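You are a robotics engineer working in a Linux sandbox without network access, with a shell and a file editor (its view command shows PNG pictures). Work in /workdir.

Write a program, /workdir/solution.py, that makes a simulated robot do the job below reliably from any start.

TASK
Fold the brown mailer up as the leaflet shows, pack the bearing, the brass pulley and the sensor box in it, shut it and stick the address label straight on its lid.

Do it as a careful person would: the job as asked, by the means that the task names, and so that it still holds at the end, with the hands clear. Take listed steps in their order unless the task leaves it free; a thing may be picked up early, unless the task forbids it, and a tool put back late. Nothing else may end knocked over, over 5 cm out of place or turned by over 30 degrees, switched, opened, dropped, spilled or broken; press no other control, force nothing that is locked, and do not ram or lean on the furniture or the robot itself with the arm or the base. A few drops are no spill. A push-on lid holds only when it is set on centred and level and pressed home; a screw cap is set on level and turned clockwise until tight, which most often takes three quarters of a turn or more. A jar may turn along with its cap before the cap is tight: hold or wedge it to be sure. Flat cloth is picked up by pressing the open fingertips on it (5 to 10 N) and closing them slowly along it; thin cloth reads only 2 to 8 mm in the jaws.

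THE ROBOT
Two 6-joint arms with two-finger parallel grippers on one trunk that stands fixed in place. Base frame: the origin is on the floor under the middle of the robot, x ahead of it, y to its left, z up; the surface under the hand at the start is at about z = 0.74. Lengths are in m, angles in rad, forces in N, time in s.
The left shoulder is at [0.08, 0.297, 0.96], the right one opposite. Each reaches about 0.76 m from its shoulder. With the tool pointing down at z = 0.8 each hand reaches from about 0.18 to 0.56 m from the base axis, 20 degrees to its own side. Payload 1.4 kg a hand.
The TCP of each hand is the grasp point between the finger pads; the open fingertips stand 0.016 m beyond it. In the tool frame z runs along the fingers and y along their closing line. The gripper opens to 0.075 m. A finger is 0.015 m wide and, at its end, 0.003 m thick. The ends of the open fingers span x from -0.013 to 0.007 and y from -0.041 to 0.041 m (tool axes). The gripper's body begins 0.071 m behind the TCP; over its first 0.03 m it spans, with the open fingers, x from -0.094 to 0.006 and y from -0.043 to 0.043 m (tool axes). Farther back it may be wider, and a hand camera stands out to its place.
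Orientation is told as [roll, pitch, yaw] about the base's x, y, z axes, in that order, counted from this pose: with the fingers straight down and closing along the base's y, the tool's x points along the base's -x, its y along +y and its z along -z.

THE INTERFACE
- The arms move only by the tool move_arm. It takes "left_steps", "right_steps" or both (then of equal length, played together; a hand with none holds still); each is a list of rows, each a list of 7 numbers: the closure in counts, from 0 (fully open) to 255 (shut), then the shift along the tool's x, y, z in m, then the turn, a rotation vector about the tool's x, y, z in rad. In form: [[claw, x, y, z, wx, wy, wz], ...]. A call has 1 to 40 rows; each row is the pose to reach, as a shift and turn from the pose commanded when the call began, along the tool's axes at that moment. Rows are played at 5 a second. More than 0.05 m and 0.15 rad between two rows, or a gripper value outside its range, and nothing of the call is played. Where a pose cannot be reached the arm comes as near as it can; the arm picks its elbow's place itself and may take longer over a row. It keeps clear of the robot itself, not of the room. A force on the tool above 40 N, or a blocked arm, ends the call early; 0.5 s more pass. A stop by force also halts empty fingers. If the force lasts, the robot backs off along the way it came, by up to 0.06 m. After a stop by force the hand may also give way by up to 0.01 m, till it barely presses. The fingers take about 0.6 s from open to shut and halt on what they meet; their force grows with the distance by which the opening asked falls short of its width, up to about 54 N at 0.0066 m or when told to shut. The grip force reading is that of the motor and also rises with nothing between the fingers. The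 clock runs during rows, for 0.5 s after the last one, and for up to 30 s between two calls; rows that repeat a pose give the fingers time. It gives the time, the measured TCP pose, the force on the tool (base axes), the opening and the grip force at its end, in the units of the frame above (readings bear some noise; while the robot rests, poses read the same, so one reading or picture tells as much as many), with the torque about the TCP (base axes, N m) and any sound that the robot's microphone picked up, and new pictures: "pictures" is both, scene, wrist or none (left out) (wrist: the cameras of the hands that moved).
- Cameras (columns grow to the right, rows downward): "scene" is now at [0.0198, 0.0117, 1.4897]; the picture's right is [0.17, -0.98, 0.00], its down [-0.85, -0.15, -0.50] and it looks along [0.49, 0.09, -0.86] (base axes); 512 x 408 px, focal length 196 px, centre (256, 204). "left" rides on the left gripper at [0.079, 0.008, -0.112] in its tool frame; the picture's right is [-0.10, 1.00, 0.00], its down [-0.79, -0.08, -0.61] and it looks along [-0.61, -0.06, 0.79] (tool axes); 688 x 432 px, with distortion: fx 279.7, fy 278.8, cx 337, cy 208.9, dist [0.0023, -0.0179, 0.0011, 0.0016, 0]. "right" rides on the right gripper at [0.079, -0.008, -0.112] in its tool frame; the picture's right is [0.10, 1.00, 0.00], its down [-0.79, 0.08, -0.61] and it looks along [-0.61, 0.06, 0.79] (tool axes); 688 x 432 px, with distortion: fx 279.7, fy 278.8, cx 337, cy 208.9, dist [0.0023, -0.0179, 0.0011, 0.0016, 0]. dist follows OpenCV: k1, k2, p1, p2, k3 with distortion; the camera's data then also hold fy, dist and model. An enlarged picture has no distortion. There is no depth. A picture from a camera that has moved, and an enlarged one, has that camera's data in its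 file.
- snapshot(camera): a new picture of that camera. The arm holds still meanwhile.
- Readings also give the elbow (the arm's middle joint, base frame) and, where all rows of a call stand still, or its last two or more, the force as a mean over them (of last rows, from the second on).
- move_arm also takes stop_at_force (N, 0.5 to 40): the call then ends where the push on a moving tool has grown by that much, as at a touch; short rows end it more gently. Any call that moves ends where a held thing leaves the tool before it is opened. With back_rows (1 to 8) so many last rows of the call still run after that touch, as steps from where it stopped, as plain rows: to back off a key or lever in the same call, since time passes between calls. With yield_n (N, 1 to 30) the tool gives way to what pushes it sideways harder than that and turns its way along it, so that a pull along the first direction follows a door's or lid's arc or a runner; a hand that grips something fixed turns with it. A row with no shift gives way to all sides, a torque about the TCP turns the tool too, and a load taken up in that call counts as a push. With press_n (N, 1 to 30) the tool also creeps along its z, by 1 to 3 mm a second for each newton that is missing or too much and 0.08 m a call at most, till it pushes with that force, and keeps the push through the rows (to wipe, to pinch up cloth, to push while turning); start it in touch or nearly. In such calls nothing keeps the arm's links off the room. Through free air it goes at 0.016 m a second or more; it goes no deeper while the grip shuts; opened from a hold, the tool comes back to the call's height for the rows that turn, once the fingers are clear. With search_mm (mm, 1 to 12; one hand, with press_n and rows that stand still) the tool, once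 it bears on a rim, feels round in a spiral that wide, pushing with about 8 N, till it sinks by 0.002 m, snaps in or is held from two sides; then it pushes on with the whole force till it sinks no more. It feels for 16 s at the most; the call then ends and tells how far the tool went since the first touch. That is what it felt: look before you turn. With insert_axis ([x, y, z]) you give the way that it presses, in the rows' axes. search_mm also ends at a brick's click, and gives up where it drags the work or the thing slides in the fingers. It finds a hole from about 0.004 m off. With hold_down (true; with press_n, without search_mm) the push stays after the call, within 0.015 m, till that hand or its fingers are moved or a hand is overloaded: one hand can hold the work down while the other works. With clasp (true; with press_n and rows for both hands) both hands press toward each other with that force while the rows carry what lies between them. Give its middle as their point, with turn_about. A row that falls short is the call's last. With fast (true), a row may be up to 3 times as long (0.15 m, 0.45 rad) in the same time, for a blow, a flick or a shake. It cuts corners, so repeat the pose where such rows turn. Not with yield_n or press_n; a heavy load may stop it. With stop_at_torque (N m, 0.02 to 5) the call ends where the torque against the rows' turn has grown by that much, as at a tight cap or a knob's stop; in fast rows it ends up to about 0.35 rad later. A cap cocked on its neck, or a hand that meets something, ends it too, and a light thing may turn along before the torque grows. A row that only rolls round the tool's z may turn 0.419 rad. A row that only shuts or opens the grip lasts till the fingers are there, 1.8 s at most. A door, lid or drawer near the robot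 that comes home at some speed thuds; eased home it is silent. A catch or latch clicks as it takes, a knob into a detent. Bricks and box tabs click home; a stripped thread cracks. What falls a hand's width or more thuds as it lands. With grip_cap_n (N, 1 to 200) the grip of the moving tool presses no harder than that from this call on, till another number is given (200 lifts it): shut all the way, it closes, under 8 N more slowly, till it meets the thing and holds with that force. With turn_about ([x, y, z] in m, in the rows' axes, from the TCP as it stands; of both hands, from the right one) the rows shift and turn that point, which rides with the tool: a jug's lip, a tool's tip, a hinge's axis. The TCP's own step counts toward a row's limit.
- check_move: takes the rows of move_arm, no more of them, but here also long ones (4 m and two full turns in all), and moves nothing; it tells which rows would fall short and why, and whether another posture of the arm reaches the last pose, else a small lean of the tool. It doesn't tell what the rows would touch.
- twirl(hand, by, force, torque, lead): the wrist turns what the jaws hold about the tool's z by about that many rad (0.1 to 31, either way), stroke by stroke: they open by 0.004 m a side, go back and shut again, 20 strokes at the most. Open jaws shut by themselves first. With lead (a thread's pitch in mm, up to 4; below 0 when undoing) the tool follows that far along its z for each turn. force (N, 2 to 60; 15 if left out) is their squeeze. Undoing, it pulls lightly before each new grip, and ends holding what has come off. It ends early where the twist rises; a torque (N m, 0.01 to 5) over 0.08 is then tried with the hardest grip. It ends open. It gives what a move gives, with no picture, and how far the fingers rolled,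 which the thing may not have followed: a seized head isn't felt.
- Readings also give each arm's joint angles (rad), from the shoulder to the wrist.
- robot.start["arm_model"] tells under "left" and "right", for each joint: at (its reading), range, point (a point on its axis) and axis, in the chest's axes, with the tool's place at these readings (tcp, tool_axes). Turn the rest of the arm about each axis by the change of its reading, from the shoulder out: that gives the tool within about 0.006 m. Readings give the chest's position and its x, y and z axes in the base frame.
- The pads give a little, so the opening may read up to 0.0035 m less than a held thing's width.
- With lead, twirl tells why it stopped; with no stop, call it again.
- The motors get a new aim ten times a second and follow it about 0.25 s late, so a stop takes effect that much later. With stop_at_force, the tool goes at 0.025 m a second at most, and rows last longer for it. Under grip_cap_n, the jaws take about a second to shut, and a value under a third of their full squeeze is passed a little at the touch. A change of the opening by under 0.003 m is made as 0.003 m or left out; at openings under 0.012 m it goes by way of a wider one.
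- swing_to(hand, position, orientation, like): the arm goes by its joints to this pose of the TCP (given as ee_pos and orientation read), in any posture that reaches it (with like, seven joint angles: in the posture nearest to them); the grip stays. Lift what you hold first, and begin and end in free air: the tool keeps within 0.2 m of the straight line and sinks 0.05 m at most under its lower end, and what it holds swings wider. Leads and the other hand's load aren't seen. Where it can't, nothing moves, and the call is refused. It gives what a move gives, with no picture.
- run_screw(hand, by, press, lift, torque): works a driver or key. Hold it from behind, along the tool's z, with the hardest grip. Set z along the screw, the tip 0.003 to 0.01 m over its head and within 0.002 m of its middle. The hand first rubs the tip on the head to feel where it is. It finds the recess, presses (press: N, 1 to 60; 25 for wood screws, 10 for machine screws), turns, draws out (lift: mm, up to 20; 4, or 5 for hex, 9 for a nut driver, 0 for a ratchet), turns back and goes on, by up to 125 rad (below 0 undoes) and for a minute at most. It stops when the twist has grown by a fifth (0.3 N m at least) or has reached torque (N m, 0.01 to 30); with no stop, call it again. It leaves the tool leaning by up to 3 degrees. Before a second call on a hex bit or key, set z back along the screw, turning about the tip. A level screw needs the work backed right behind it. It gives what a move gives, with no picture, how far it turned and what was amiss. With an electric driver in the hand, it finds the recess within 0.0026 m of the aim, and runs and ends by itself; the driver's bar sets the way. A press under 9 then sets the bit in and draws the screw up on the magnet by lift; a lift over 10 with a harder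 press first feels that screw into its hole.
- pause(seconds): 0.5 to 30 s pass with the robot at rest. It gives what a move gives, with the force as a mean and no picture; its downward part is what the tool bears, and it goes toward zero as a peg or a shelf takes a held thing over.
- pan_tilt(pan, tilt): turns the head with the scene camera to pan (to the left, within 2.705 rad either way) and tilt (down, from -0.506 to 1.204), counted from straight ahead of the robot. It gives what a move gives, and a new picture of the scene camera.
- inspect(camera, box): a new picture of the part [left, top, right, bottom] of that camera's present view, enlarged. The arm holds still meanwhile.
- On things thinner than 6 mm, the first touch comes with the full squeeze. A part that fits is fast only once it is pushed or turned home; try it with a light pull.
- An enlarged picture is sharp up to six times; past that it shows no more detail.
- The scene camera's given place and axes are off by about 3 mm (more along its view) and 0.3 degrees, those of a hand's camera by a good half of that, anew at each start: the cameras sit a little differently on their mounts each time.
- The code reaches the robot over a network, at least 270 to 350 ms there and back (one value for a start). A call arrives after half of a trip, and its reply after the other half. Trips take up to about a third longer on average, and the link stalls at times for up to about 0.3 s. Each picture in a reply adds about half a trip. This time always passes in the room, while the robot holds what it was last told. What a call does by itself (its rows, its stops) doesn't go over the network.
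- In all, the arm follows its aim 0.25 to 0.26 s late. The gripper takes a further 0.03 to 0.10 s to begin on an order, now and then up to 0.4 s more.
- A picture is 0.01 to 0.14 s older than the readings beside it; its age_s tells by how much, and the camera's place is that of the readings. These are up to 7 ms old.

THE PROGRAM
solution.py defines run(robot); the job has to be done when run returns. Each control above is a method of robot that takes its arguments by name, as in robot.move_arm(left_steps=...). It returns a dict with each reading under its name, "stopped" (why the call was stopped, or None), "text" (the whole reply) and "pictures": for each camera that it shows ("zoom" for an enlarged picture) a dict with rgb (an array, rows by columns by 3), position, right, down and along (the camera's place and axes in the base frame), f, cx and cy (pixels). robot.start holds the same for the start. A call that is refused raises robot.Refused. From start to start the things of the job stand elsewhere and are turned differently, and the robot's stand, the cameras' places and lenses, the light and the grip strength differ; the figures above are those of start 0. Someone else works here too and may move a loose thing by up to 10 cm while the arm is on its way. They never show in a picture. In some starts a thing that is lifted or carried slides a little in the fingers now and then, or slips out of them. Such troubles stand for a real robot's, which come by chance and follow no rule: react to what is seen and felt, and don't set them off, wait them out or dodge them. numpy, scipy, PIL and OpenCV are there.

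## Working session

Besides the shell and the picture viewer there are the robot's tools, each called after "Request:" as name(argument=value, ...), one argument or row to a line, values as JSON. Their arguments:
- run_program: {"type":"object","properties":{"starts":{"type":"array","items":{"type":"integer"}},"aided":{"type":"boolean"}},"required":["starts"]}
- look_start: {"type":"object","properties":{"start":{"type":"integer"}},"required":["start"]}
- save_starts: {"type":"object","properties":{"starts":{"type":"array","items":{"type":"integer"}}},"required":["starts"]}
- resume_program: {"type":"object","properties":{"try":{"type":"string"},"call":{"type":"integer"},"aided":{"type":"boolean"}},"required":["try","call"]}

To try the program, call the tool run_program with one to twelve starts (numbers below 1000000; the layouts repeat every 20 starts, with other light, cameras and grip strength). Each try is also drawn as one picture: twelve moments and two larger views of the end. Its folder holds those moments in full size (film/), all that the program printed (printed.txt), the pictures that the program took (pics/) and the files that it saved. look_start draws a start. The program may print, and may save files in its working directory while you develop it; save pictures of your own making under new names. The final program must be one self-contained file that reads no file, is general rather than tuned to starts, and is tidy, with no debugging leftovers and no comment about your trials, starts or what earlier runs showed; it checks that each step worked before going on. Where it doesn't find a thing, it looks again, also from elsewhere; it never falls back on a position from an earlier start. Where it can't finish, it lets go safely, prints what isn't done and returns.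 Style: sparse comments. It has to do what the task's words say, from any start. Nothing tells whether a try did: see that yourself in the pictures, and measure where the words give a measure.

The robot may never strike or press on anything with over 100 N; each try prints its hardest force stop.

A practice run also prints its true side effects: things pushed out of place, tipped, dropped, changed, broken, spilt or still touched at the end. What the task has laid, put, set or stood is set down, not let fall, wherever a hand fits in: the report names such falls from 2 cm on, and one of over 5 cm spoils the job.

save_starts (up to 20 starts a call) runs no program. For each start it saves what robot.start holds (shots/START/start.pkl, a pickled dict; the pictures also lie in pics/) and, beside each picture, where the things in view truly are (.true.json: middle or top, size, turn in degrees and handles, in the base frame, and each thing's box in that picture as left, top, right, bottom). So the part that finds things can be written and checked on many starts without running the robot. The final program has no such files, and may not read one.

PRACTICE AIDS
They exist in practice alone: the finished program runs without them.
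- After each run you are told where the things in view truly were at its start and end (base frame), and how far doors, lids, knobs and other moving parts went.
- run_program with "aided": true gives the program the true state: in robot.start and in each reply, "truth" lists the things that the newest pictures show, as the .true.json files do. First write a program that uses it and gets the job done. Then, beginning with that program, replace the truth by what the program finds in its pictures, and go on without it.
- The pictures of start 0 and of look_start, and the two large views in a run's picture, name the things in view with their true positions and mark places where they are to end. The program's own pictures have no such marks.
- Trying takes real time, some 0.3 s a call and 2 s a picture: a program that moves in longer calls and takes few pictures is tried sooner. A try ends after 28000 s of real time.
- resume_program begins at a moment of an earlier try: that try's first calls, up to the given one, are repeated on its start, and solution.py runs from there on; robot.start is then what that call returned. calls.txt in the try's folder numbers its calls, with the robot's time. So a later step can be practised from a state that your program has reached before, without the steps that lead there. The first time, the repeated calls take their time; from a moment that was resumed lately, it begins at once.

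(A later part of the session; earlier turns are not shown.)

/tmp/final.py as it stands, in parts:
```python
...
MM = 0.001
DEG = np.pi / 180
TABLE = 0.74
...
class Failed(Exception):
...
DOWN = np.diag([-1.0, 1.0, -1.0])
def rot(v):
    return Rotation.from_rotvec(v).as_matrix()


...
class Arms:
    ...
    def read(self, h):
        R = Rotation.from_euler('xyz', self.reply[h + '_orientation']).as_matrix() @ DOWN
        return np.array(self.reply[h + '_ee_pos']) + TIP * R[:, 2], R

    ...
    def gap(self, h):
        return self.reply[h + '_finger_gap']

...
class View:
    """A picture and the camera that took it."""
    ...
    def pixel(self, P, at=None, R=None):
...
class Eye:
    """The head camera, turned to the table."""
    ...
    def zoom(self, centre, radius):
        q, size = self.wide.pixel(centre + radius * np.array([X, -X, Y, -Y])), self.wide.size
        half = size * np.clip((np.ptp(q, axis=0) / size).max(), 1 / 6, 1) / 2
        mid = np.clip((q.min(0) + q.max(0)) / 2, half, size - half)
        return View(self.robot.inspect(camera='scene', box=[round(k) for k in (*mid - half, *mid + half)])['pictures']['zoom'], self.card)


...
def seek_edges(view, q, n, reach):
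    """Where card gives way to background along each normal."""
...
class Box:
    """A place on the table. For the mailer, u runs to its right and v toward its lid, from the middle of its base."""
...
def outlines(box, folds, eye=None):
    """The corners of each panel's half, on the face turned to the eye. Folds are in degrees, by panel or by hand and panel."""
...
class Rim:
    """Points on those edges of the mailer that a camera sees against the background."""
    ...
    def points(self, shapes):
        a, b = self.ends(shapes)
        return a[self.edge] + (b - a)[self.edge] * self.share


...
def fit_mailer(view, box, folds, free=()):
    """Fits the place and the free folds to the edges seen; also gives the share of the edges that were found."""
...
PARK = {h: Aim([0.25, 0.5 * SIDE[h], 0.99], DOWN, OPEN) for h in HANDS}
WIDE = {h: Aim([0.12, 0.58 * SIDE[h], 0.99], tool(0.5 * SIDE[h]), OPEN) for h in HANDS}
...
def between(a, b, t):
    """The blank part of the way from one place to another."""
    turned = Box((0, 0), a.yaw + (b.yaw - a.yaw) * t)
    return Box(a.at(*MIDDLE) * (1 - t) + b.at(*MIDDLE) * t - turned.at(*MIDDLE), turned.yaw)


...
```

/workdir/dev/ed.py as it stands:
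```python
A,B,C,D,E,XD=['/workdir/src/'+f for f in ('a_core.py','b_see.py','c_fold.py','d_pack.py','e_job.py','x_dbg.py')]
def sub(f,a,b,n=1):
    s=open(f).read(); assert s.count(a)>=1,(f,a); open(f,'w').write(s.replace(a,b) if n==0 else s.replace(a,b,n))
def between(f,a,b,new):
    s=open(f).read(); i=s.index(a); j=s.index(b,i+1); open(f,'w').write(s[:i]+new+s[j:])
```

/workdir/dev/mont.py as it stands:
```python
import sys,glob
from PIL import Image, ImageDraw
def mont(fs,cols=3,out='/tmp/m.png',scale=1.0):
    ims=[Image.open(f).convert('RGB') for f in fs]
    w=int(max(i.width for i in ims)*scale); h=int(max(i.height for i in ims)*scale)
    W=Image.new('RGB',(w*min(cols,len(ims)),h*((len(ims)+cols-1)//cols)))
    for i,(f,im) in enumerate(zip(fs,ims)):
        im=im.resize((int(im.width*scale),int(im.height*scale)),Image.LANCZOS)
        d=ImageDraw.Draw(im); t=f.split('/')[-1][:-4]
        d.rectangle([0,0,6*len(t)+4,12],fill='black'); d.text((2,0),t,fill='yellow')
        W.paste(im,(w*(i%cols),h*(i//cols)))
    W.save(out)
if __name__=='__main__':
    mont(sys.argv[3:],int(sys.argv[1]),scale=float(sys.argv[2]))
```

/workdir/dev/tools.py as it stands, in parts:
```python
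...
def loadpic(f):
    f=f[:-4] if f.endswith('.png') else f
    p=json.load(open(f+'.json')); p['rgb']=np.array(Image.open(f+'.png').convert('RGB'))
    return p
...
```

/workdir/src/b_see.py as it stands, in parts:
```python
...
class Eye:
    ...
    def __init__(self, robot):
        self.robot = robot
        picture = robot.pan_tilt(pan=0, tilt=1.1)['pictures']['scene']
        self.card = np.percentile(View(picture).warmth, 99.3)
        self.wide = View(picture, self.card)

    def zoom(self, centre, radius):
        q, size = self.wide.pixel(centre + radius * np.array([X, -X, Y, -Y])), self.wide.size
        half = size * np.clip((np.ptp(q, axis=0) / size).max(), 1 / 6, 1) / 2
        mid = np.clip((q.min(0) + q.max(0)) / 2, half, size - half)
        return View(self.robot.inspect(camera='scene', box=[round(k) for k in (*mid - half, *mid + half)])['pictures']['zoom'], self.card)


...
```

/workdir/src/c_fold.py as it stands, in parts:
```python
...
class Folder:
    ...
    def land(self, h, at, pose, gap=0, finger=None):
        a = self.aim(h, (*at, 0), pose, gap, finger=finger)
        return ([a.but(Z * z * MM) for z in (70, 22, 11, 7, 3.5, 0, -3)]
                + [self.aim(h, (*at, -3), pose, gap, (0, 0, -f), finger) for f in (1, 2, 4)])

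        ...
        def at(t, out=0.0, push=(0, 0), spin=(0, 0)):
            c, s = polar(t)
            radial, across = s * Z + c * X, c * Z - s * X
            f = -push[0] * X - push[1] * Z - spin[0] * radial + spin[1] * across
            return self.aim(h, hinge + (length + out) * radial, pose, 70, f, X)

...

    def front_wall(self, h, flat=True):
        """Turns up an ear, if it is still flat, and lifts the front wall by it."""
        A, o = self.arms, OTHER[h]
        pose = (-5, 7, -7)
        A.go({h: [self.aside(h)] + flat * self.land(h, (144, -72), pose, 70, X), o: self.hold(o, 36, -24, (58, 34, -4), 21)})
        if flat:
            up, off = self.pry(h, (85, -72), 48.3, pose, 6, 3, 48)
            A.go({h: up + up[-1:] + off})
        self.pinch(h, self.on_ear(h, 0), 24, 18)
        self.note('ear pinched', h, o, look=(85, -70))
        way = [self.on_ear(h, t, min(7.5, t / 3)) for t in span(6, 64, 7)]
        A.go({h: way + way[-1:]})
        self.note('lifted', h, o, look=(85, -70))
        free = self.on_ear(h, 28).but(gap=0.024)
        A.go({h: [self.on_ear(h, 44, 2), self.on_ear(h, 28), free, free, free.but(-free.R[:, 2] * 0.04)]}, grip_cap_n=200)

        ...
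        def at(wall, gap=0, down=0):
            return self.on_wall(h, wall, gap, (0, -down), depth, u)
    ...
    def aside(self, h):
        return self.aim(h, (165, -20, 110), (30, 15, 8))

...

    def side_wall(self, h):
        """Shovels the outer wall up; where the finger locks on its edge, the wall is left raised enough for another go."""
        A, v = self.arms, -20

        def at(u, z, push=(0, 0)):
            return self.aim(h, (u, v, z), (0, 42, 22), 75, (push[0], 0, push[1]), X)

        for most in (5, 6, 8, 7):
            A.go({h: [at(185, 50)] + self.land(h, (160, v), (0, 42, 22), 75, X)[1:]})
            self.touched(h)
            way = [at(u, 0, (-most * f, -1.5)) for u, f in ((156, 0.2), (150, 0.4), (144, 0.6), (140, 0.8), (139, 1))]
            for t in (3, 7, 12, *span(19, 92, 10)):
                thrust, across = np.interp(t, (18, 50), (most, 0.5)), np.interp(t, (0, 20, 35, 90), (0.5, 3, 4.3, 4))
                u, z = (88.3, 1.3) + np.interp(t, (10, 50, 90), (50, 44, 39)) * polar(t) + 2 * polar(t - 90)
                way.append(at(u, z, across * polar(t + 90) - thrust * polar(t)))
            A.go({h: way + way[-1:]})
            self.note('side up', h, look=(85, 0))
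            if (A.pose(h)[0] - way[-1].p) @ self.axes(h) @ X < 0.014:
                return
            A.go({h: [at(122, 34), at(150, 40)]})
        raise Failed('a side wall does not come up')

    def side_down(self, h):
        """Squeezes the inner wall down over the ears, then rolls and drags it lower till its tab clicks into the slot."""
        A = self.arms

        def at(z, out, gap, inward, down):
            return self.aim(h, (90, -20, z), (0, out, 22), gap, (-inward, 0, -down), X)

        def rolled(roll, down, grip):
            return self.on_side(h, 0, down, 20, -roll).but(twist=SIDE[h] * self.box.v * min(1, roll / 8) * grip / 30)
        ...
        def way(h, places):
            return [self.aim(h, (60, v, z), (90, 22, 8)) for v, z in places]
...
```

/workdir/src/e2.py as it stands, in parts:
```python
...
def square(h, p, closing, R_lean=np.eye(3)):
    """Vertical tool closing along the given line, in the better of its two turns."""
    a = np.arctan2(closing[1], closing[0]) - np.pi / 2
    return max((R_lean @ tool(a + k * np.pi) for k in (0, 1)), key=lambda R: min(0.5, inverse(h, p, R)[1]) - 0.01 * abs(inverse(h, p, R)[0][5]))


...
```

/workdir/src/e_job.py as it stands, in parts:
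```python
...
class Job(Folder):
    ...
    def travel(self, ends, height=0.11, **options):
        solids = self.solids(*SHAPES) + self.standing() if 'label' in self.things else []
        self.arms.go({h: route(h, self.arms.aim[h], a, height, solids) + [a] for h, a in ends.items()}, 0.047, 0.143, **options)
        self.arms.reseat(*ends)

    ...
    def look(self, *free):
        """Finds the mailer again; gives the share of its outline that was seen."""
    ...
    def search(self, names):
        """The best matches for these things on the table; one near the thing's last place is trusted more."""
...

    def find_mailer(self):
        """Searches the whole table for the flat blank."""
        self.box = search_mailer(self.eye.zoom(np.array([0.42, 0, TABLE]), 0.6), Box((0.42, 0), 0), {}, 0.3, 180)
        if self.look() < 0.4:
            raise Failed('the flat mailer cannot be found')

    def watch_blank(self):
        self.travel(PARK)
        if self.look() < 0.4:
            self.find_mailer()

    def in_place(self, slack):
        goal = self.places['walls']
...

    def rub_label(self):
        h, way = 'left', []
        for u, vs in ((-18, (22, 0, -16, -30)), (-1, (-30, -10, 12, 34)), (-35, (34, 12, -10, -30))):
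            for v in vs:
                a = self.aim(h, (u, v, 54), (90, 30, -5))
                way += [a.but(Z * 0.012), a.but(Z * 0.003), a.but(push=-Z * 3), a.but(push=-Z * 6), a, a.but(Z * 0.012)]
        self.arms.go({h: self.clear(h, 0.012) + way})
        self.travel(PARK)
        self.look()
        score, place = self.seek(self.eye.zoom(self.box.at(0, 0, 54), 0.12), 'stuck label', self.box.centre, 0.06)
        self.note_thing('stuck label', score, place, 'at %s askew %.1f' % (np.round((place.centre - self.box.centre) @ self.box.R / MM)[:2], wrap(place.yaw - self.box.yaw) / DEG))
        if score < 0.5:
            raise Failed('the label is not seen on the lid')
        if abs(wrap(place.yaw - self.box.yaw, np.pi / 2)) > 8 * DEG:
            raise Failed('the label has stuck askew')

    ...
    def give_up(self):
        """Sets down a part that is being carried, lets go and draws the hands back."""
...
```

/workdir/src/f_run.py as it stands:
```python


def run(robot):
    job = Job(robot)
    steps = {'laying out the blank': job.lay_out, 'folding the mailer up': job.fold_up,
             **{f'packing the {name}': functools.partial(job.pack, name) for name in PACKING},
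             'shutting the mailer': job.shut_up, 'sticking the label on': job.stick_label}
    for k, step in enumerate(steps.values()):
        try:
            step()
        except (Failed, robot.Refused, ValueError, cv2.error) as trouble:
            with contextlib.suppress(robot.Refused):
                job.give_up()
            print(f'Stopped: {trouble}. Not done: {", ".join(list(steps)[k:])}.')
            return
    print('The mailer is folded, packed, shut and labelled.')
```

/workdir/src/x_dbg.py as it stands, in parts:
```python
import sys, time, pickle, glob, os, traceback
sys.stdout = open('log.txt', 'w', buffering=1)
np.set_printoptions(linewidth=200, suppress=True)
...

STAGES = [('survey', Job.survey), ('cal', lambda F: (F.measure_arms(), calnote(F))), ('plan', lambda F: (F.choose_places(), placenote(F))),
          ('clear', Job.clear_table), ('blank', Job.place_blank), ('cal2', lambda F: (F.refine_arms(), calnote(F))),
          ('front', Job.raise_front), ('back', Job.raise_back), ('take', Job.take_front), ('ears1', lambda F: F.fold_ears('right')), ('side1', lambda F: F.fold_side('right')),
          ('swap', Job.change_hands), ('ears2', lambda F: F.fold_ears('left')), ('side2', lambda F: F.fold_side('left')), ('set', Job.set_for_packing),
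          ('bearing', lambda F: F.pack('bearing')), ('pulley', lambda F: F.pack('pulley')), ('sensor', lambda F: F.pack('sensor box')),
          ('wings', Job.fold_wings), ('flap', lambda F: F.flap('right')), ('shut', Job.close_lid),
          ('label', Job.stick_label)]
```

```bash
cd /workdir && ./lg 091_start80 | cut -c1-170; ./lg 091 'look' 1 | grep -v '##' | cut -c1-80; ls runs/091_start80/pics | tail -12
```

```text
## 091_start80
 4 look (318 115 -90) seen 0.52 err(0 -5 -0.3) | 
 6 bearing 0.95 (359 433) err(1 -9) tilt 0 
 6 pulley 0.86 (542 377) err(-2 -7) tilt 0 
 6 sensor box 0.89 (591 250) err(-3 -7 0) tilt 0 
 6 label 0.93 (508 -261) err(-2 0 0) tilt 0 
== survey: call 7 sim 22 real 50
 12 look (318 115 -90) seen 0.49 err(0 -5 -0.3) | 
cal [3, 3] [ 2.2 -2.2 2.3 -2.3 1.4 -0.5] [-1.2 2.9 -3.9 5.8 -2.3 -3.6] [3.3 0.8 0.3]
== cal: call 13 sim 45 real 109
places {'walls': '350 50 -90', 'right': '405 90 -90', 'left': '405 -10 -90', 'lid': '410 15 -90'} space 18 18 18 pivot 391 50 leaflet 692 60 -96 edges 204 648
== plan: call 13 sim 45 real 112
 15 sensor box 0.34 (615 265) err(-18 99 -173) tilt 0 space 16 grip [55. 28. 0. 0.08]
 18 sensor box 0.88 (629 159) err(-4 -7 -0) tilt 0 
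 20 sensor box 0.64 (651 153) err(18 -13 -1) tilt 0 space 20 grip [23. 42. 0. 0.08]
 22 sensor box 0.96 (629 159) err(-4 -7 -0) tilt 0 
 25 sensor box 0.64 (651 155) err(18 -11 -1) tilt 0 space 20 grip [23. 42. 0. 0.08]
 30 [92] shut: l(40 338 13) e(0 0 -2) g46 F(0 0 0)
 32 [94] lifted: l(38 337 53) e(-2 0 2) g46 F(2 -5 -1)
 34 [100] parked [0.44 0.36] True: l(244 126 51) e(0 -2 0) g46 F(0 0 -1)
 37 look (318 115 -90) seen 0.49 err(0 -5 -0.3) | 
 40 bearing 1.03 (359 433) err(1 -9) tilt 0 
 40 pulley 0.93 (542 377) err(-2 -7) tilt 0 
 40 sensor box 0.96 (415 361) err(0 -8 0) tilt 0 
== clear: call 41 sim 113 real 248
 41 [113] cage 25 turn -0 of -0 [(array([-138, 58]), (0, 0)), (array([138, -58]), (0, 0))]:
 44 [123] landed: l(150 72 3) e(-2 0 3) g0 F(1 0 8) r(151 -72 -1) e(-1 0 -1) g0 F(0 -2 6)
 45 [125] seated: l(141 66 4) e(3 8 1) g0 F(4 4 4) r(145 -65 -1) e(7 -7 0) g0 F(5 -3 5)
 46 [127] slid: l(89 79 5) e(17 -11 2) g0 F(6 -5 5) r(191 -27 -1) e(-12 0 -1) g0 F(-3 0 5)
 47 [129] trimmed: l(76 86 5) e(16 -13 3) g0 F(5 -4 6) r(203 -22 -1) e(-10 5 0) g0 F(-1 0 3)
 50 look (343 59 -88) seen 0.40 err(-1 -5 -0.0) | 
 50 [136] space 19:
== blank: call 51 sim 138 real 290
 56 look (343 60 -88) seen 0.39 err(-1 -4 -0.0) | 
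 58 look (343 60 -88) seen 0.39 err(-1 -4 -0.0) | 
FAILED the flat mailer cannot be found
 58 look (343 60 -88) seen 0.39 err(-1 -4 -0.0) | 
 72 look (340 70 -93) seen 0.94 err(3 -1 0.0) front=3 right front ear=2 | 
 60 look (344 29 -90) seen 0.93 err(0 -3 -0.2) front=-4 right front ear=0 | 
 63 look (393 27 -94) seen 0.92 err(7 1 0.4) front=-5 right front ear=-3 | 
 81 look (342 72 -91) seen 0.97 err(-1 0 -0.0) front=3 right front ear=2 | 
 82 look (345 33 -95) seen 0.94 err(0 2 -0.1) front=1 right front ear=-0 | 
 51 look (399 74 -100) seen 0.93 err(-6 2 -0.3) front=0 right front ear=-2 | 
 62 look (353 24 -90) seen 0.96 err(-1 3 0.2) front=3 right front ear=1 | 
 78 look (347 87 -93) seen 0.92 err(1 -6 -0.4) front=2 right front ear=1 | 
 76 look (343 32 -92) seen 0.91 err(-1 -1 0.1) front=0 right front ear=2 | 
 74 look (368 34 -96) seen 0.97 err(-5 4 0.2) front=4 right front ear=3 | 
 61 look (358 32 -91) seen 0.83 err(7 1 0.2) front=-12 right front ear=2 | 
072_left.json
072_left.png
072_right.json
072_right.png
075_zoom.json
075_zoom.png
076_zoom.json
076_zoom.png
077_zoom.json
077_zoom.png
082_scene.json
082_scene.png
```

```bash
cd /workdir && python3 dev/mont.py 2 1 runs/091_start80/pics/075_zoom.png runs/091_start80/pics/076_zoom.png; cat dev/lib.py | head -60
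```

```text
import sys,glob,pickle,json,time
sys.path.insert(0,'/workdir/dev')
from tools import loadpic
from PIL import Image
exec(''.join(open('/workdir/src/'+f).read() for f in ('a_core.py','b_see.py')))
np.set_printoptions(linewidth=200,suppress=True)
```

View /tmp/m.png

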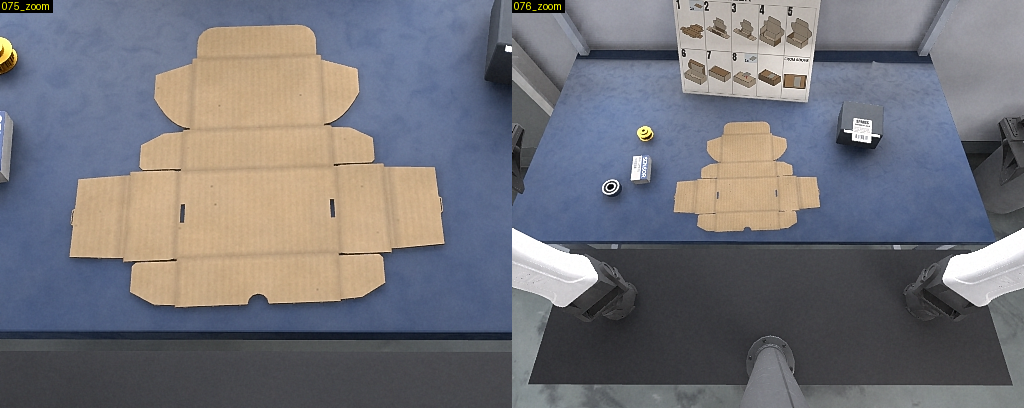

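```bash
cd /workdir && cat > /tmp/t.py <<'EOF'
exec(open('/workdir/dev/lib.py').read())
for d in sorted(glob.glob('/workdir/runs/091*'))+sorted(glob.glob('/workdir/runs/088*')):
    fs=sorted(glob.glob(d+'/pics/*_scene.png')); zs=sorted(glob.glob(d+'/pics/*_zoom.png'))
    w=View(loadpic(fs[1] if '000_' in fs[0] else fs[0])); card=np.percentile(w.warmth,99.3)
    z=View(loadpic(zs[1]),card); wv=z.warmth
    hi=wv[wv>card-0.2]; lo=wv[wv<=card-0.2]
    print(d[-7:],'card %.3f'%card,'zoom card pct',np.round(np.percentile(hi,[10,50,90]),3),'bg',np.round(np.percentile(lo,[10,50,90]),3), 'wide',np.round(np.percentile(w.warmth,[96,97,98,99]),3))
EOF
python3 /tmp/t.py
```

```text
start80 card 0.175 zoom card pct [-0.022  0.168  0.176] bg [-0.19  -0.149 -0.028] wide [0.144 0.166 0.17  0.174]
start84 card 0.147 zoom card pct [-0.008  0.136  0.15 ] bg [-0.234 -0.191 -0.105] wide [0.079 0.127 0.138 0.145]
start87 card 0.084 zoom card pct [-0.115  0.072  0.084] bg [-0.281 -0.227 -0.118] wide [0.036 0.075 0.079 0.083]
start88 card 0.150 zoom card pct [0.13  0.144 0.152] bg [-0.25  -0.183 -0.06 ] wide [0.055 0.134 0.143 0.149]
start90 card 0.190 zoom card pct [-0.006  0.183  0.192] bg [-0.177 -0.125 -0.014] wide [0.058 0.115 0.182 0.188]
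start92 card 0.143 zoom card pct [-0.     0.14   0.148] bg [-0.207 -0.186 -0.153] wide [0.002 0.026 0.129 0.141]
start94 card 0.160 zoom card pct [-0.033  0.151  0.162] bg [-0.2   -0.149 -0.049] wide [0.024 0.066 0.149 0.158]
start95 card 0.165 zoom card pct [0.137 0.161 0.17 ] bg [-0.24  -0.198 -0.047] wide [0.021 0.057 0.148 0.163]
start96 card 0.212 zoom card pct [0.055 0.204 0.213] bg [-0.202 -0.16  -0.078] wide [0.153 0.201 0.206 0.211]
start97 card 0.157 zoom card pct [0.079 0.15  0.161] bg [-0.22  -0.187 -0.124] wide [0.07  0.139 0.149 0.154]
start98 card 0.186 zoom card pct [0.165 0.181 0.193] bg [-0.187 -0.14  -0.079] wide [0.055 0.124 0.177 0.184]
start99 card 0.184 zoom card pct [0.048 0.178 0.189] bg [-0.195 -0.167 -0.066] wide [0.044 0.109 0.174 0.181]
start60 card 0.178 zoom card pct [-0.018  0.173  0.182] bg [-0.187 -0.151 -0.026] wide [0.032 0.093 0.169 0.176]
start61 card 0.124 zoom card pct [-0.07   0.12   0.127] bg [-0.237 -0.214 -0.127] wide [-0.018  0.008  0.112  0.122]
start62 card 0.147 zoom card pct [-0.044  0.142  0.149] bg [-0.215 -0.162 -0.06 ] wide [0.002 0.075 0.139 0.145]
start63 card 0.221 zoom card pct [0.142 0.217 0.226] bg [-0.145 -0.078  0.015] wide [0.124 0.139 0.207 0.219]
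start64 card 0.140 zoom card pct [-0.005  0.132  0.143] bg [-0.311 -0.263 -0.146] wide [0.042 0.12  0.133 0.139]
start65 card 0.119 zoom card pct [0.093 0.113 0.121] bg [-0.24  -0.197 -0.091] wide [-0.004  0.037  0.11   0.117]
start66 card 0.174 zoom card pct [-0.024  0.167  0.176] bg [-0.188 -0.142 -0.028] wide [0.093 0.16  0.168 0.172]
start67 card 0.130 zoom card pct [-0.069  0.119  0.129] bg [-0.311 -0.255 -0.072] wide [0.102 0.122 0.125 0.129]
start69 card 0.149 zoom card pct [-0.049  0.135  0.15 ] bg [-0.215 -0.181 -0.052] wide [0.067 0.138 0.144 0.148]
start71 card 0.133 zoom card pct [-0.065  0.127  0.133] bg [-0.231 -0.207 -0.071] wide [0.059 0.123 0.128 0.132]
start73 card 0.135 zoom card pct [-0.061  0.13   0.137] bg [-0.22  -0.197 -0.167] wide [0.018 0.102 0.13  0.134]
start76 card 0.217 zoom card pct [0.065 0.209 0.217] bg [-0.186 -0.15  -0.06 ] wide [0.124 0.199 0.21  0.215]
```

```bash
cd /workdir && cat > /tmp/t.py <<'EOF'
exec(open('/workdir/dev/lib.py').read())
d='/workdir/runs/091_start80'
z=View(loadpic(d+'/pics/075_zoom.png'),0.175)
box,folds,seen=fit_mailer(z,Box((0.343,0.060),-88*DEG),{})
rim=Rim(z,box,{}); P=rim.points(outlines(box,{},z.at)); q=z.pixel(P)
s,ok=seek_edges(z,q,rim.normal,5); r=((s-q)*rim.normal).sum(1)
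print(seen,ok.mean(),np.round(np.percentile(r[ok],[5,25,50,75,95]),2), z.f, z.at)
im=cv2.resize(z.rgb,None,fx=2,fy=2).copy()
for a,b,o in zip(q,s,ok): cv2.circle(im,tuple(np.round(a*2+.5).astype(int)),1,(255,0,0),-1); cv2.circle(im,tuple(np.round(b*2+.5).astype(int)),1,(0,255,0) if o else (0,0,0),-1)
Image.fromarray(im).save('/tmp/m.png')
EOF
python3 /tmp/t.py; ./lg 091 '^ +4 look' | grep -v '##' | cut -c1-60;  ./lg 088 '^ +4 look' | grep -v '##' | cut -c1-60
```

```text
0.3944223107569721 1.0 [-2.94 -2.23 -1.76 -0.52  0.41] [750. 750.] [0.0178 0.0001 1.4849]
 4 look (318 115 -90) seen 0.52 err(0 -5 -0.3) | 
 4 look (418 143 -146) seen 0.90 err(4 -1 0.1) | 
 4 look (344 -96 57) seen 0.77 err(-1 -4 -0.0) | 
 4 look (476 -34 -59) seen 0.93 err(8 1 0.3) | 
 4 look (373 87 124) seen 0.83 err(-1 1 0.4) | 
 4 look (536 -115 108) seen 0.96 err(-1 1 -0.1) | 
 4 look (399 74 -100) seen 0.96 err(-6 2 0.2) | 
 4 look (376 -41 -72) seen 0.98 err(0 3 -0.1) | 
 4 look (449 121 159) seen 0.98 err(2 -7 -0.1) | 
 4 look (459 -61 -116) seen 0.94 err(0 -1 0.1) | 
 4 look (458 -131 -97) seen 0.86 err(-5 5 0.2) | 
 4 look (441 -56 -99) seen 0.60 err(7 1 0.1) | 
 4 look (314 124 -90) seen 1.00 err(-4 4 -0.4) | 
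 4 look (373 -30 -99) seen 0.96 err(2 -3 -0.0) | 
 4 look (415 86 118) seen 0.92 err(1 2 -0.4) | 
 4 look (349 77 -114) seen 0.99 err(3 6 0.1) | 
 4 look (414 143 -146) seen 0.98 err(0 -1 0.1) | 
 4 look (455 -97 -55) seen 0.95 err(-3 0 0.1) | 
 4 look (324 -157 -30) seen 0.80 err(-1 -4 -0.1) | 
 4 look (343 -94 57) seen 0.78 err(-2 -2 -0.1) | 
 4 look (266 -195 -70) seen 0.62 err(-3 -4 0.5) | 
 4 look (343 -65 -50) seen 0.93 err(6 3 -0.1) | 
 4 look (423 67 71) seen 0.89 err(4 2 0.0) | 
 4 look (450 124 160) seen 0.85 err(3 -4 0.0) | 
```

View /tmp/m.png

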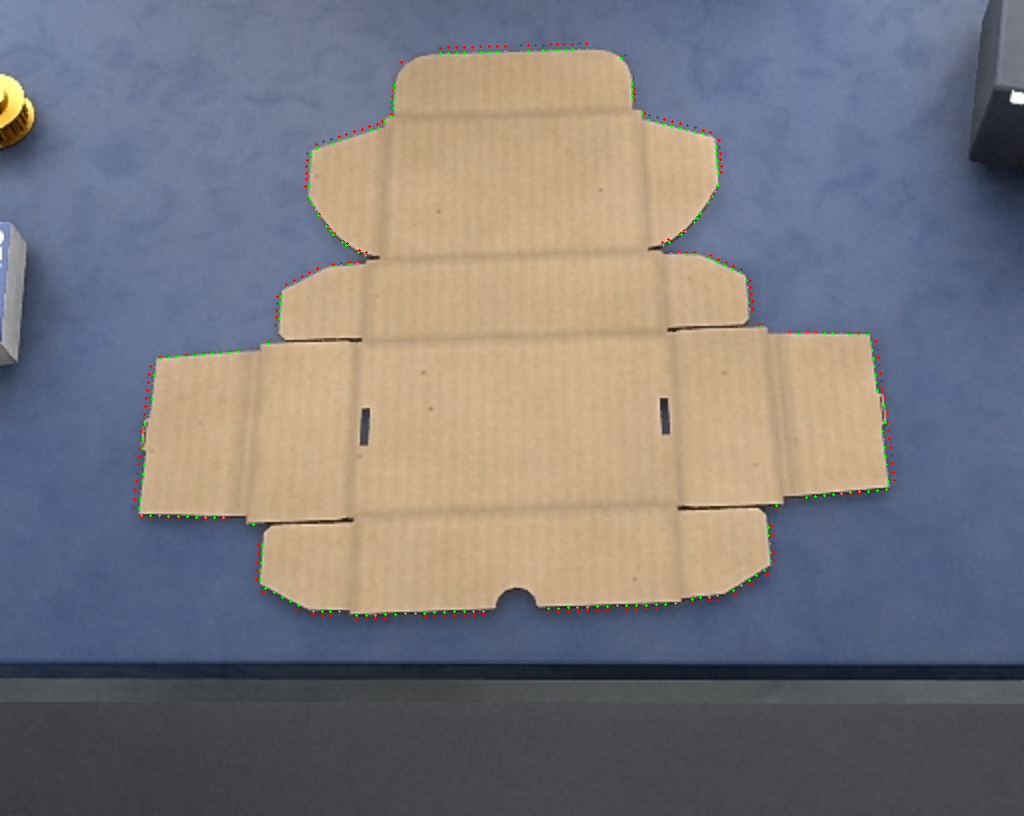

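```bash
cd /workdir && cat > /tmp/e.py <<'EOF'
exec(open('/workdir/dev/ed.py').read())
sub(B, """        self.robot = robot
        picture = robot.pan_tilt""", """        self.robot, self.ahead = robot, 0.0
        picture = robot.pan_tilt""")
sub(B, """        return View(self.robot.inspect(camera='scene', box=[round(k) for k in (*mid - half, *mid + half)])['pictures']['zoom'], self.card)
""", """        view = View(self.robot.inspect(camera='scene', box=[round(k) for k in (*mid - half, *mid + half)])['pictures']['zoom'], self.card)
        view.at += self.ahead * self.wide.R[:, 2]
        return view

    def gauge(self, box):
        \"\"\"Corrects the camera's place along its view by the known size of the flat blank.\"\"\"
        view = self.zoom(box.at(0, 70), 0.24)
        rim = Rim(view, box, {})
        q = view.pixel(rim.points(outlines(box, {}, view.at)))
        seen, ok = seek_edges(view, q, rim.normal, 5)
        outward = ((q - q.mean(0)) * rim.normal).sum(1)
        scale = np.linalg.lstsq(np.c_[outward, rim.normal][ok], ((seen - q) * rim.normal).sum(1)[ok], rcond=None)[0][0]
        self.ahead += np.clip(scale * np.linalg.norm(box.centre - view.at), -0.015, 0.015)
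""")
EOF
python3 /tmp/e.py; cat > /tmp/t.py <<'EOF'
exec(open('/workdir/dev/lib.py').read())
import re
E0=[];E1=[]
for d in sorted(glob.glob('/workdir/runs/091*'))+sorted(glob.glob('/workdir/runs/088*')):
    fs=sorted(glob.glob(d+'/pics/*_scene.png')); zs=sorted(glob.glob(d+'/pics/*_zoom.png'))
    w=View(loadpic(fs[1] if '000_' in fs[0] else fs[0])); card=np.percentile(w.warmth,99.3)
    L=open(d+'/log.txt').read()
    m=re.search(r'look \((\S+) (\S+) (\S+)\) seen \S+ err\((\S+) (\S+) ',L); v=np.array(m.groups(),float)
    box=Box(v[:2]/1000,v[2]*DEG); true=(v[:2]-v[3:])/1000
    z=View(loadpic(zs[1]),card); box,_,s0=fit_mailer(z,box,{})
    e=Eye.__new__(Eye); e.ahead=0; e.zoom=lambda *a:z; e.gauge(box)
    z2=View(loadpic(zs[1]),card); z2.at+=e.ahead*w.R[:,2]; b2,_,s1=fit_mailer(z2,box,{})
    o='%s ahead %5.1f seen %.2f %.2f err %s %s'%(d[-2:],e.ahead*1000,s0,s1,np.round((box.centre[:2]-true)*1000),np.round((b2.centre[:2]-true)*1000))
    for name,top in (('bearing',18),('label',75)):
        m=re.search(name+r' \S+ \((\S+) (\S+)\) err\((\S+) ([-\d]+)',L)
        if not m: continue
        v=np.array(m.groups(),float)/1000; P=np.r_[v[:2],TABLE+top*MM]; at=z2.at; P2=at+(P-z.at)*((P[2]-at[2])/(P[2]-z.at[2]))
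        e0=v[2:]-(box.centre[:2]-true); e1=v[2:]+(P2-P)[:2]-(b2.centre[:2]-true); E0.append(e0);E1.append(e1)
        o+=' %s %s %s'%(name[0],np.round(e0*1000),np.round(e1*1000))
    print(o)
print(np.sqrt(np.mean(np.square(E0),0))*1000,np.sqrt(np.mean(np.square(E1),0))*1000)
EOF
python3 /tmp/t.py
```

```text
80 ahead -11.0 seen 0.52 0.96 err [ 0. -5.] [-1. -3.] b [ 1. -4.] [ 2. -0.] l [-2.  5.] [ 1. -1.]
84 ahead  -4.2 seen 0.90 0.96 err [ 4. -1.] [ 4. -1.] b [ 1. -1.] [1. 0.] l [-1.  1.] [-1. -1.]
87 ahead   5.0 seen 0.77 0.79 err [-1. -4.] [-1. -4.] b [-0.  2.] [0. 0.] l [ 2. -3.] [ 1. -1.]
88 ahead   5.5 seen 0.92 0.97 err [7. 1.] [7. 1.] b [1. 2.] [-1.  0.] l [ 5. -2.] [3. 0.]
90 ahead  -2.7 seen 0.84 0.80 err [-1.  1.] [-1.  1.] b [-0. -2.] [ 0. -0.] l [ 2. -1.] [ 3. -2.]
92 ahead   0.3 seen 0.96 0.96 err [-1.  1.] [-1.  1.] b [2. 2.] [2. 2.] l [-1.  0.] [-1.  0.]
94 ahead   1.5 seen 0.96 0.96 err [-6.  2.] [-6.  2.] b [1. 1.] [1. 1.] l [ 0. -1.] [-0. -0.]
95 ahead  -3.0 seen 0.98 0.97 err [-0.  3.] [-0.  3.] b [-1.  1.] [-0.  2.] l [0. 1.] [ 0. -0.]
96 ahead  -1.9 seen 0.98 0.97 err [ 2. -7.] [ 2. -6.] b [1. 1.] [1. 1.] l [0. 1.] [ 0. -0.]
97 ahead  -0.1 seen 0.94 0.94 err [-0. -1.] [-0. -1.] b [0. 0.] [0. 0.] l [ 0. -1.] [ 0. -1.]
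98 ahead  -5.6 seen 0.86 0.96 err [-5.  5.] [-4.  4.] b [-1. -1.] [-1.  1.] l [3. 1.] [ 3. -1.]
99 ahead   8.8 seen 0.60 0.89 err [7. 1.] [7. 2.] b [3. 3.] [ 1. -1.] l [ 3. -4.] [ 1. -1.]
60 ahead  -3.2 seen 1.00 0.96 err [-4.  4.] [-4.  4.] b [ 1. -1.] [1. 0.] l [-1.  1.] [-0. -1.]
61 ahead   1.4 seen 0.96 0.96 err [ 2. -3.] [ 2. -3.] b [0. 1.] [0. 1.] l [ 1. -2.] [ 1. -1.]
62 ahead   1.1 seen 0.92 0.92 err [1. 2.] [1. 2.] b [ 2. -1.] [ 2. -1.] l [-1. -3.] [-1. -2.]
63 ahead  -3.5 seen 0.99 0.96 err [3. 6.] [3. 6.] b [-0. -1.] [1. 0.] l [-1.  1.] [-0. -1.]
64 ahead  -3.4 seen 0.98 0.97 err [-0. -1.] [-1. -0.] b [ 1. -0.] [1. 0.]
65 ahead  -3.4 seen 0.95 0.96 err [-3. -0.] [-2. -1.] b [-2.  0.] [-1.  1.] l [3. 0.] [ 3. -1.]
66 ahead   3.1 seen 0.80 0.81 err [-1. -4.] [-1. -3.] b [-2.  3.] [-1.  1.] l [ 0. -2.] [ 1. -1.]
67 ahead  -2.5 seen 0.78 0.77 err [-2. -2.] [-2. -2.] b [ 1. -0.] [1. 1.]
69 ahead  -6.8 seen 0.62 0.76 err [-3. -4.] [-4. -6.] b [-1. -1.] [-0.  1.] l [1. 1.] [ 3. -1.]
71 ahead   0.6 seen 0.93 0.93 err [6. 3.] [6. 3.] b [0. 2.] [0. 1.] l [ 1. -0.] [ 1. -0.]
73 ahead   1.8 seen 0.90 0.89 err [4. 2.] [4. 2.] b [1. 2.] [1. 1.] l [ 0. -2.] [ 0. -2.]
76 ahead  -6.4 seen 0.85 0.97 err [ 3. -4.] [ 3. -3.] b [1. 0.] [0. 2.] l [0. 2.] [ 0. -1.]
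[1.56998936 1.80789617] [1.27533541 1.0267963 ]
```

```bash
cd /workdir && cat > /tmp/e.py <<'EOF'
exec(open('/workdir/dev/ed.py').read())
between(E, "    def find_mailer(self):", "    def watch_blank(self):", '''    def find_mailer(self):
        """Searches the whole table for the flat blank, if need be with the hands swung farther out of the way."""
        for hands in (WIDE, PARK):
            self.box = search_mailer(self.eye.zoom(np.array([0.42, 0, TABLE]), 0.6), Box((0.42, 0), 0), {}, 0.3, 180)
            if self.look() > 0.25:
                self.eye.gauge(self.box)
                if self.look() > 0.4:
                    return
            self.travel(hands, 0.2)
        raise Failed('the flat mailer cannot be found')

''')
sub(C, "[self.aside(h)] + flat * self.land(h, (144, -72), pose, 70, X)", "[self.aside(h)] + (self.land(h, (144, -72), pose, 70, X) if flat else [])")
EOF
python3 /tmp/e.py
cat > dev/smoke.py <<'EOF'
"""Runs every step against a mock robot and mock perception, to catch programming errors."""
import sys,pickle,traceback,subprocess,time
subprocess.run(['/workdir/mkfinal','/tmp/final.py'])
if len(sys.argv)>2:
    src=''.join(open('/workdir/src/'+f).read() for f in ('a_core.py','b_see.py','c_fold.py','d_pack.py','e_job.py','f_run.py'))+open('/workdir/src/x_dbg.py').read().replace("sys.stdout = open('log.txt', 'w', buffering=1)","sys.stdout=open('/dev/null','w')")
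else: src=open('/tmp/final.py').read()
exec(compile(src,'final','exec'))
rng=np.random.default_rng(int(sys.argv[1]))
start=pickle.load(open('/workdir/shots/3/start.pkl','rb'))
class Mock:
    class Refused(Exception): pass
    def __init__(s): s.start=start; s.r=dict(start); s.n=0; s.last=s.seen=start
    def out(s): s.n+=1; s.r=dict(s.r,stopped=None,text='click' if rng.random()<0.2 else '',pictures={**start['pictures'],'zoom':start['pictures']['scene']}); return s.r
    def move_arm(s,pictures=None,left_steps=None,right_steps=None,**k):
        s.r=dict(s.r)
        if left_steps and right_steps: assert len(left_steps)==len(right_steps)
        for h,rows in (('left',left_steps),('right',right_steps)):
            if not rows: continue
            a=np.array(rows); assert 1<=len(a)<=40 and a.shape[1]==7 and np.isfinite(a).all() and (a[:,0]>=0).all() and (a[:,0]<=255).all()
            P=np.vstack([np.zeros(3),a[:,1:4]]); assert np.linalg.norm(np.diff(P,axis=0),axis=1).max()<0.05
            Q=Rotation.from_rotvec(np.vstack([np.zeros(3),a[:,4:]])); assert (Q[:-1].inv()*Q[1:]).magnitude().max()<0.15
            R=Rotation.from_euler('xyz',s.r[h+'_orientation']).as_matrix()@DOWN
            s.r[h+'_ee_pos']=list(s.r[h+'_ee_pos']+R@a[-1,1:4]); s.r[h+'_orientation']=list(Rotation.from_matrix(R@rot(a[-1,4:])@DOWN).as_euler('xyz'))
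            s.r[h+'_finger_gap']=max(0.075*(1-a[-1,0]/255),rng.choice([0.002,0.005,0.044,0.044,0.044]))
        return s.out()
    def __getattr__(s,n): return lambda **k: s.out()
WHERE={'bearing':(0.3,0.2),'pulley':(0.5,0.3),'sensor box':(0.6,0.2),'label':(0.5,-0.33)}
def search_mailer(view,guess,folds,reach,turn): return Box((0.42,0.05),-1.0) if turn>90 else guess
def scan_folds(view,box,folds,free): return {**folds,**{k:np.float64(rng.choice([0,30,folds.get(k,0),folds.get(k,0),folds.get(k,0)])) for k in free}}
def fit_mailer(view,box,folds,free=()): return box,folds,np.float64(rng.choice([0.1]+[0.9]*12))
def spot(view,name,centre,reach,step,yaws,packed=False): return np.float32(rng.choice([0.2]+[0.9]*8)),Box(WHERE[name] if reach>0.1 else centre,-1.5)
def find_leaflet(v): return Box((0.75,0),-np.pi/2)
def table_edge(v,s,w): return np.array([0.2,0.6,TABLE])
def place_camera(view,box,span): return (view.at,view.R,np.eye(6)*1e-6) if rng.random()<0.7 else None
Eye.gauge=lambda s,b:None
m=Mock(); F=Job(m); t=time.time()
steps=[('survey',),('measure_arms',),('choose_places',),('clear_table',),('place_blank',),('refine_arms',),('raise_front',),('front_wall','right',np.False_),('raise_back',),('take_front',),('fold_ears','right'),('fold_side','right'),('side_wall','right'),('side_down','right'),('change_hands',),('fold_ears','left'),('fold_side','left'),('set_for_packing',),
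 ('pack','bearing'),('pack','pulley'),('pack','sensor box'),('fold_wings',),('flap','right'),('close_lid',),('stick_label',),('rub_label',),('give_up',)]
for n,*a in steps:
    try: getattr(F,n)(*a)
    except Failed as e: print(n,'failed:',e,file=sys.stderr); F.give_up()
    except Exception: print(n,traceback.format_exc()[-500:],file=sys.stderr)
run(Mock())
print('calls',m.n,'t %.0f'%(time.time()-t),file=sys.stderr)
EOF
ls shots | head -30 | tr '\n' ' '; (timeout 550 python3 dev/smoke.py 1 > /tmp/s1 2>&1 & timeout 550 python3 dev/smoke.py 2 dbg > /tmp/s2 2>&1; wait); cat /tmp/s1 /tmp/s2
```

```text
0 1 10 11 12 13 14 15 16 17 18 19 2 3 4 5 6 7 8 9 1881 lines
calls 361 t 43
Stopped: the sensor box cannot be picked up. Not done: laying out the blank, folding the mailer up, packing the bearing, packing the pulley, packing the sensor box, shutting the mailer, sticking the label on.
1881 lines
calls 422 t 67
```

```bash
cd /workdir && (for s in 3 5 7; do timeout 250 python3 dev/smoke.py $s; done > /tmp/s1 2>&1 & for s in 4 6; do timeout 250 python3 dev/smoke.py $s dbg; done > /tmp/s2 2>&1; wait); cat /tmp/s1 /tmp/s2 | grep -v lines | cut -c1-300; ./mk label 'PEEK=("top bent","flap held")'
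```

```text
calls 447 t 58
Stopped: the back wall does not stay up. Not done: folding the mailer up, packing the bearing, packing the pulley, packing the sensor box, shutting the mailer, sticking the label on.
calls 372 t 58
Stopped: the tuck flap does not fold. Not done: shutting the mailer, sticking the label on.
raise_front failed: the front wall does not stay up
raise_back failed: the back wall does not stay up
flap failed: the tuck flap does not fold
calls 429 t 32
Stopped: the flat mailer cannot be found. Not done: laying out the blank, folding the mailer up, packing the bearing, packing the pulley, packing the sensor box, shutting the mailer, sticking the label on.
flap failed: the tuck flap does not fold
calls 394 t 60
raise_front failed: the front wall does not stay up
calls 366 t 43
```

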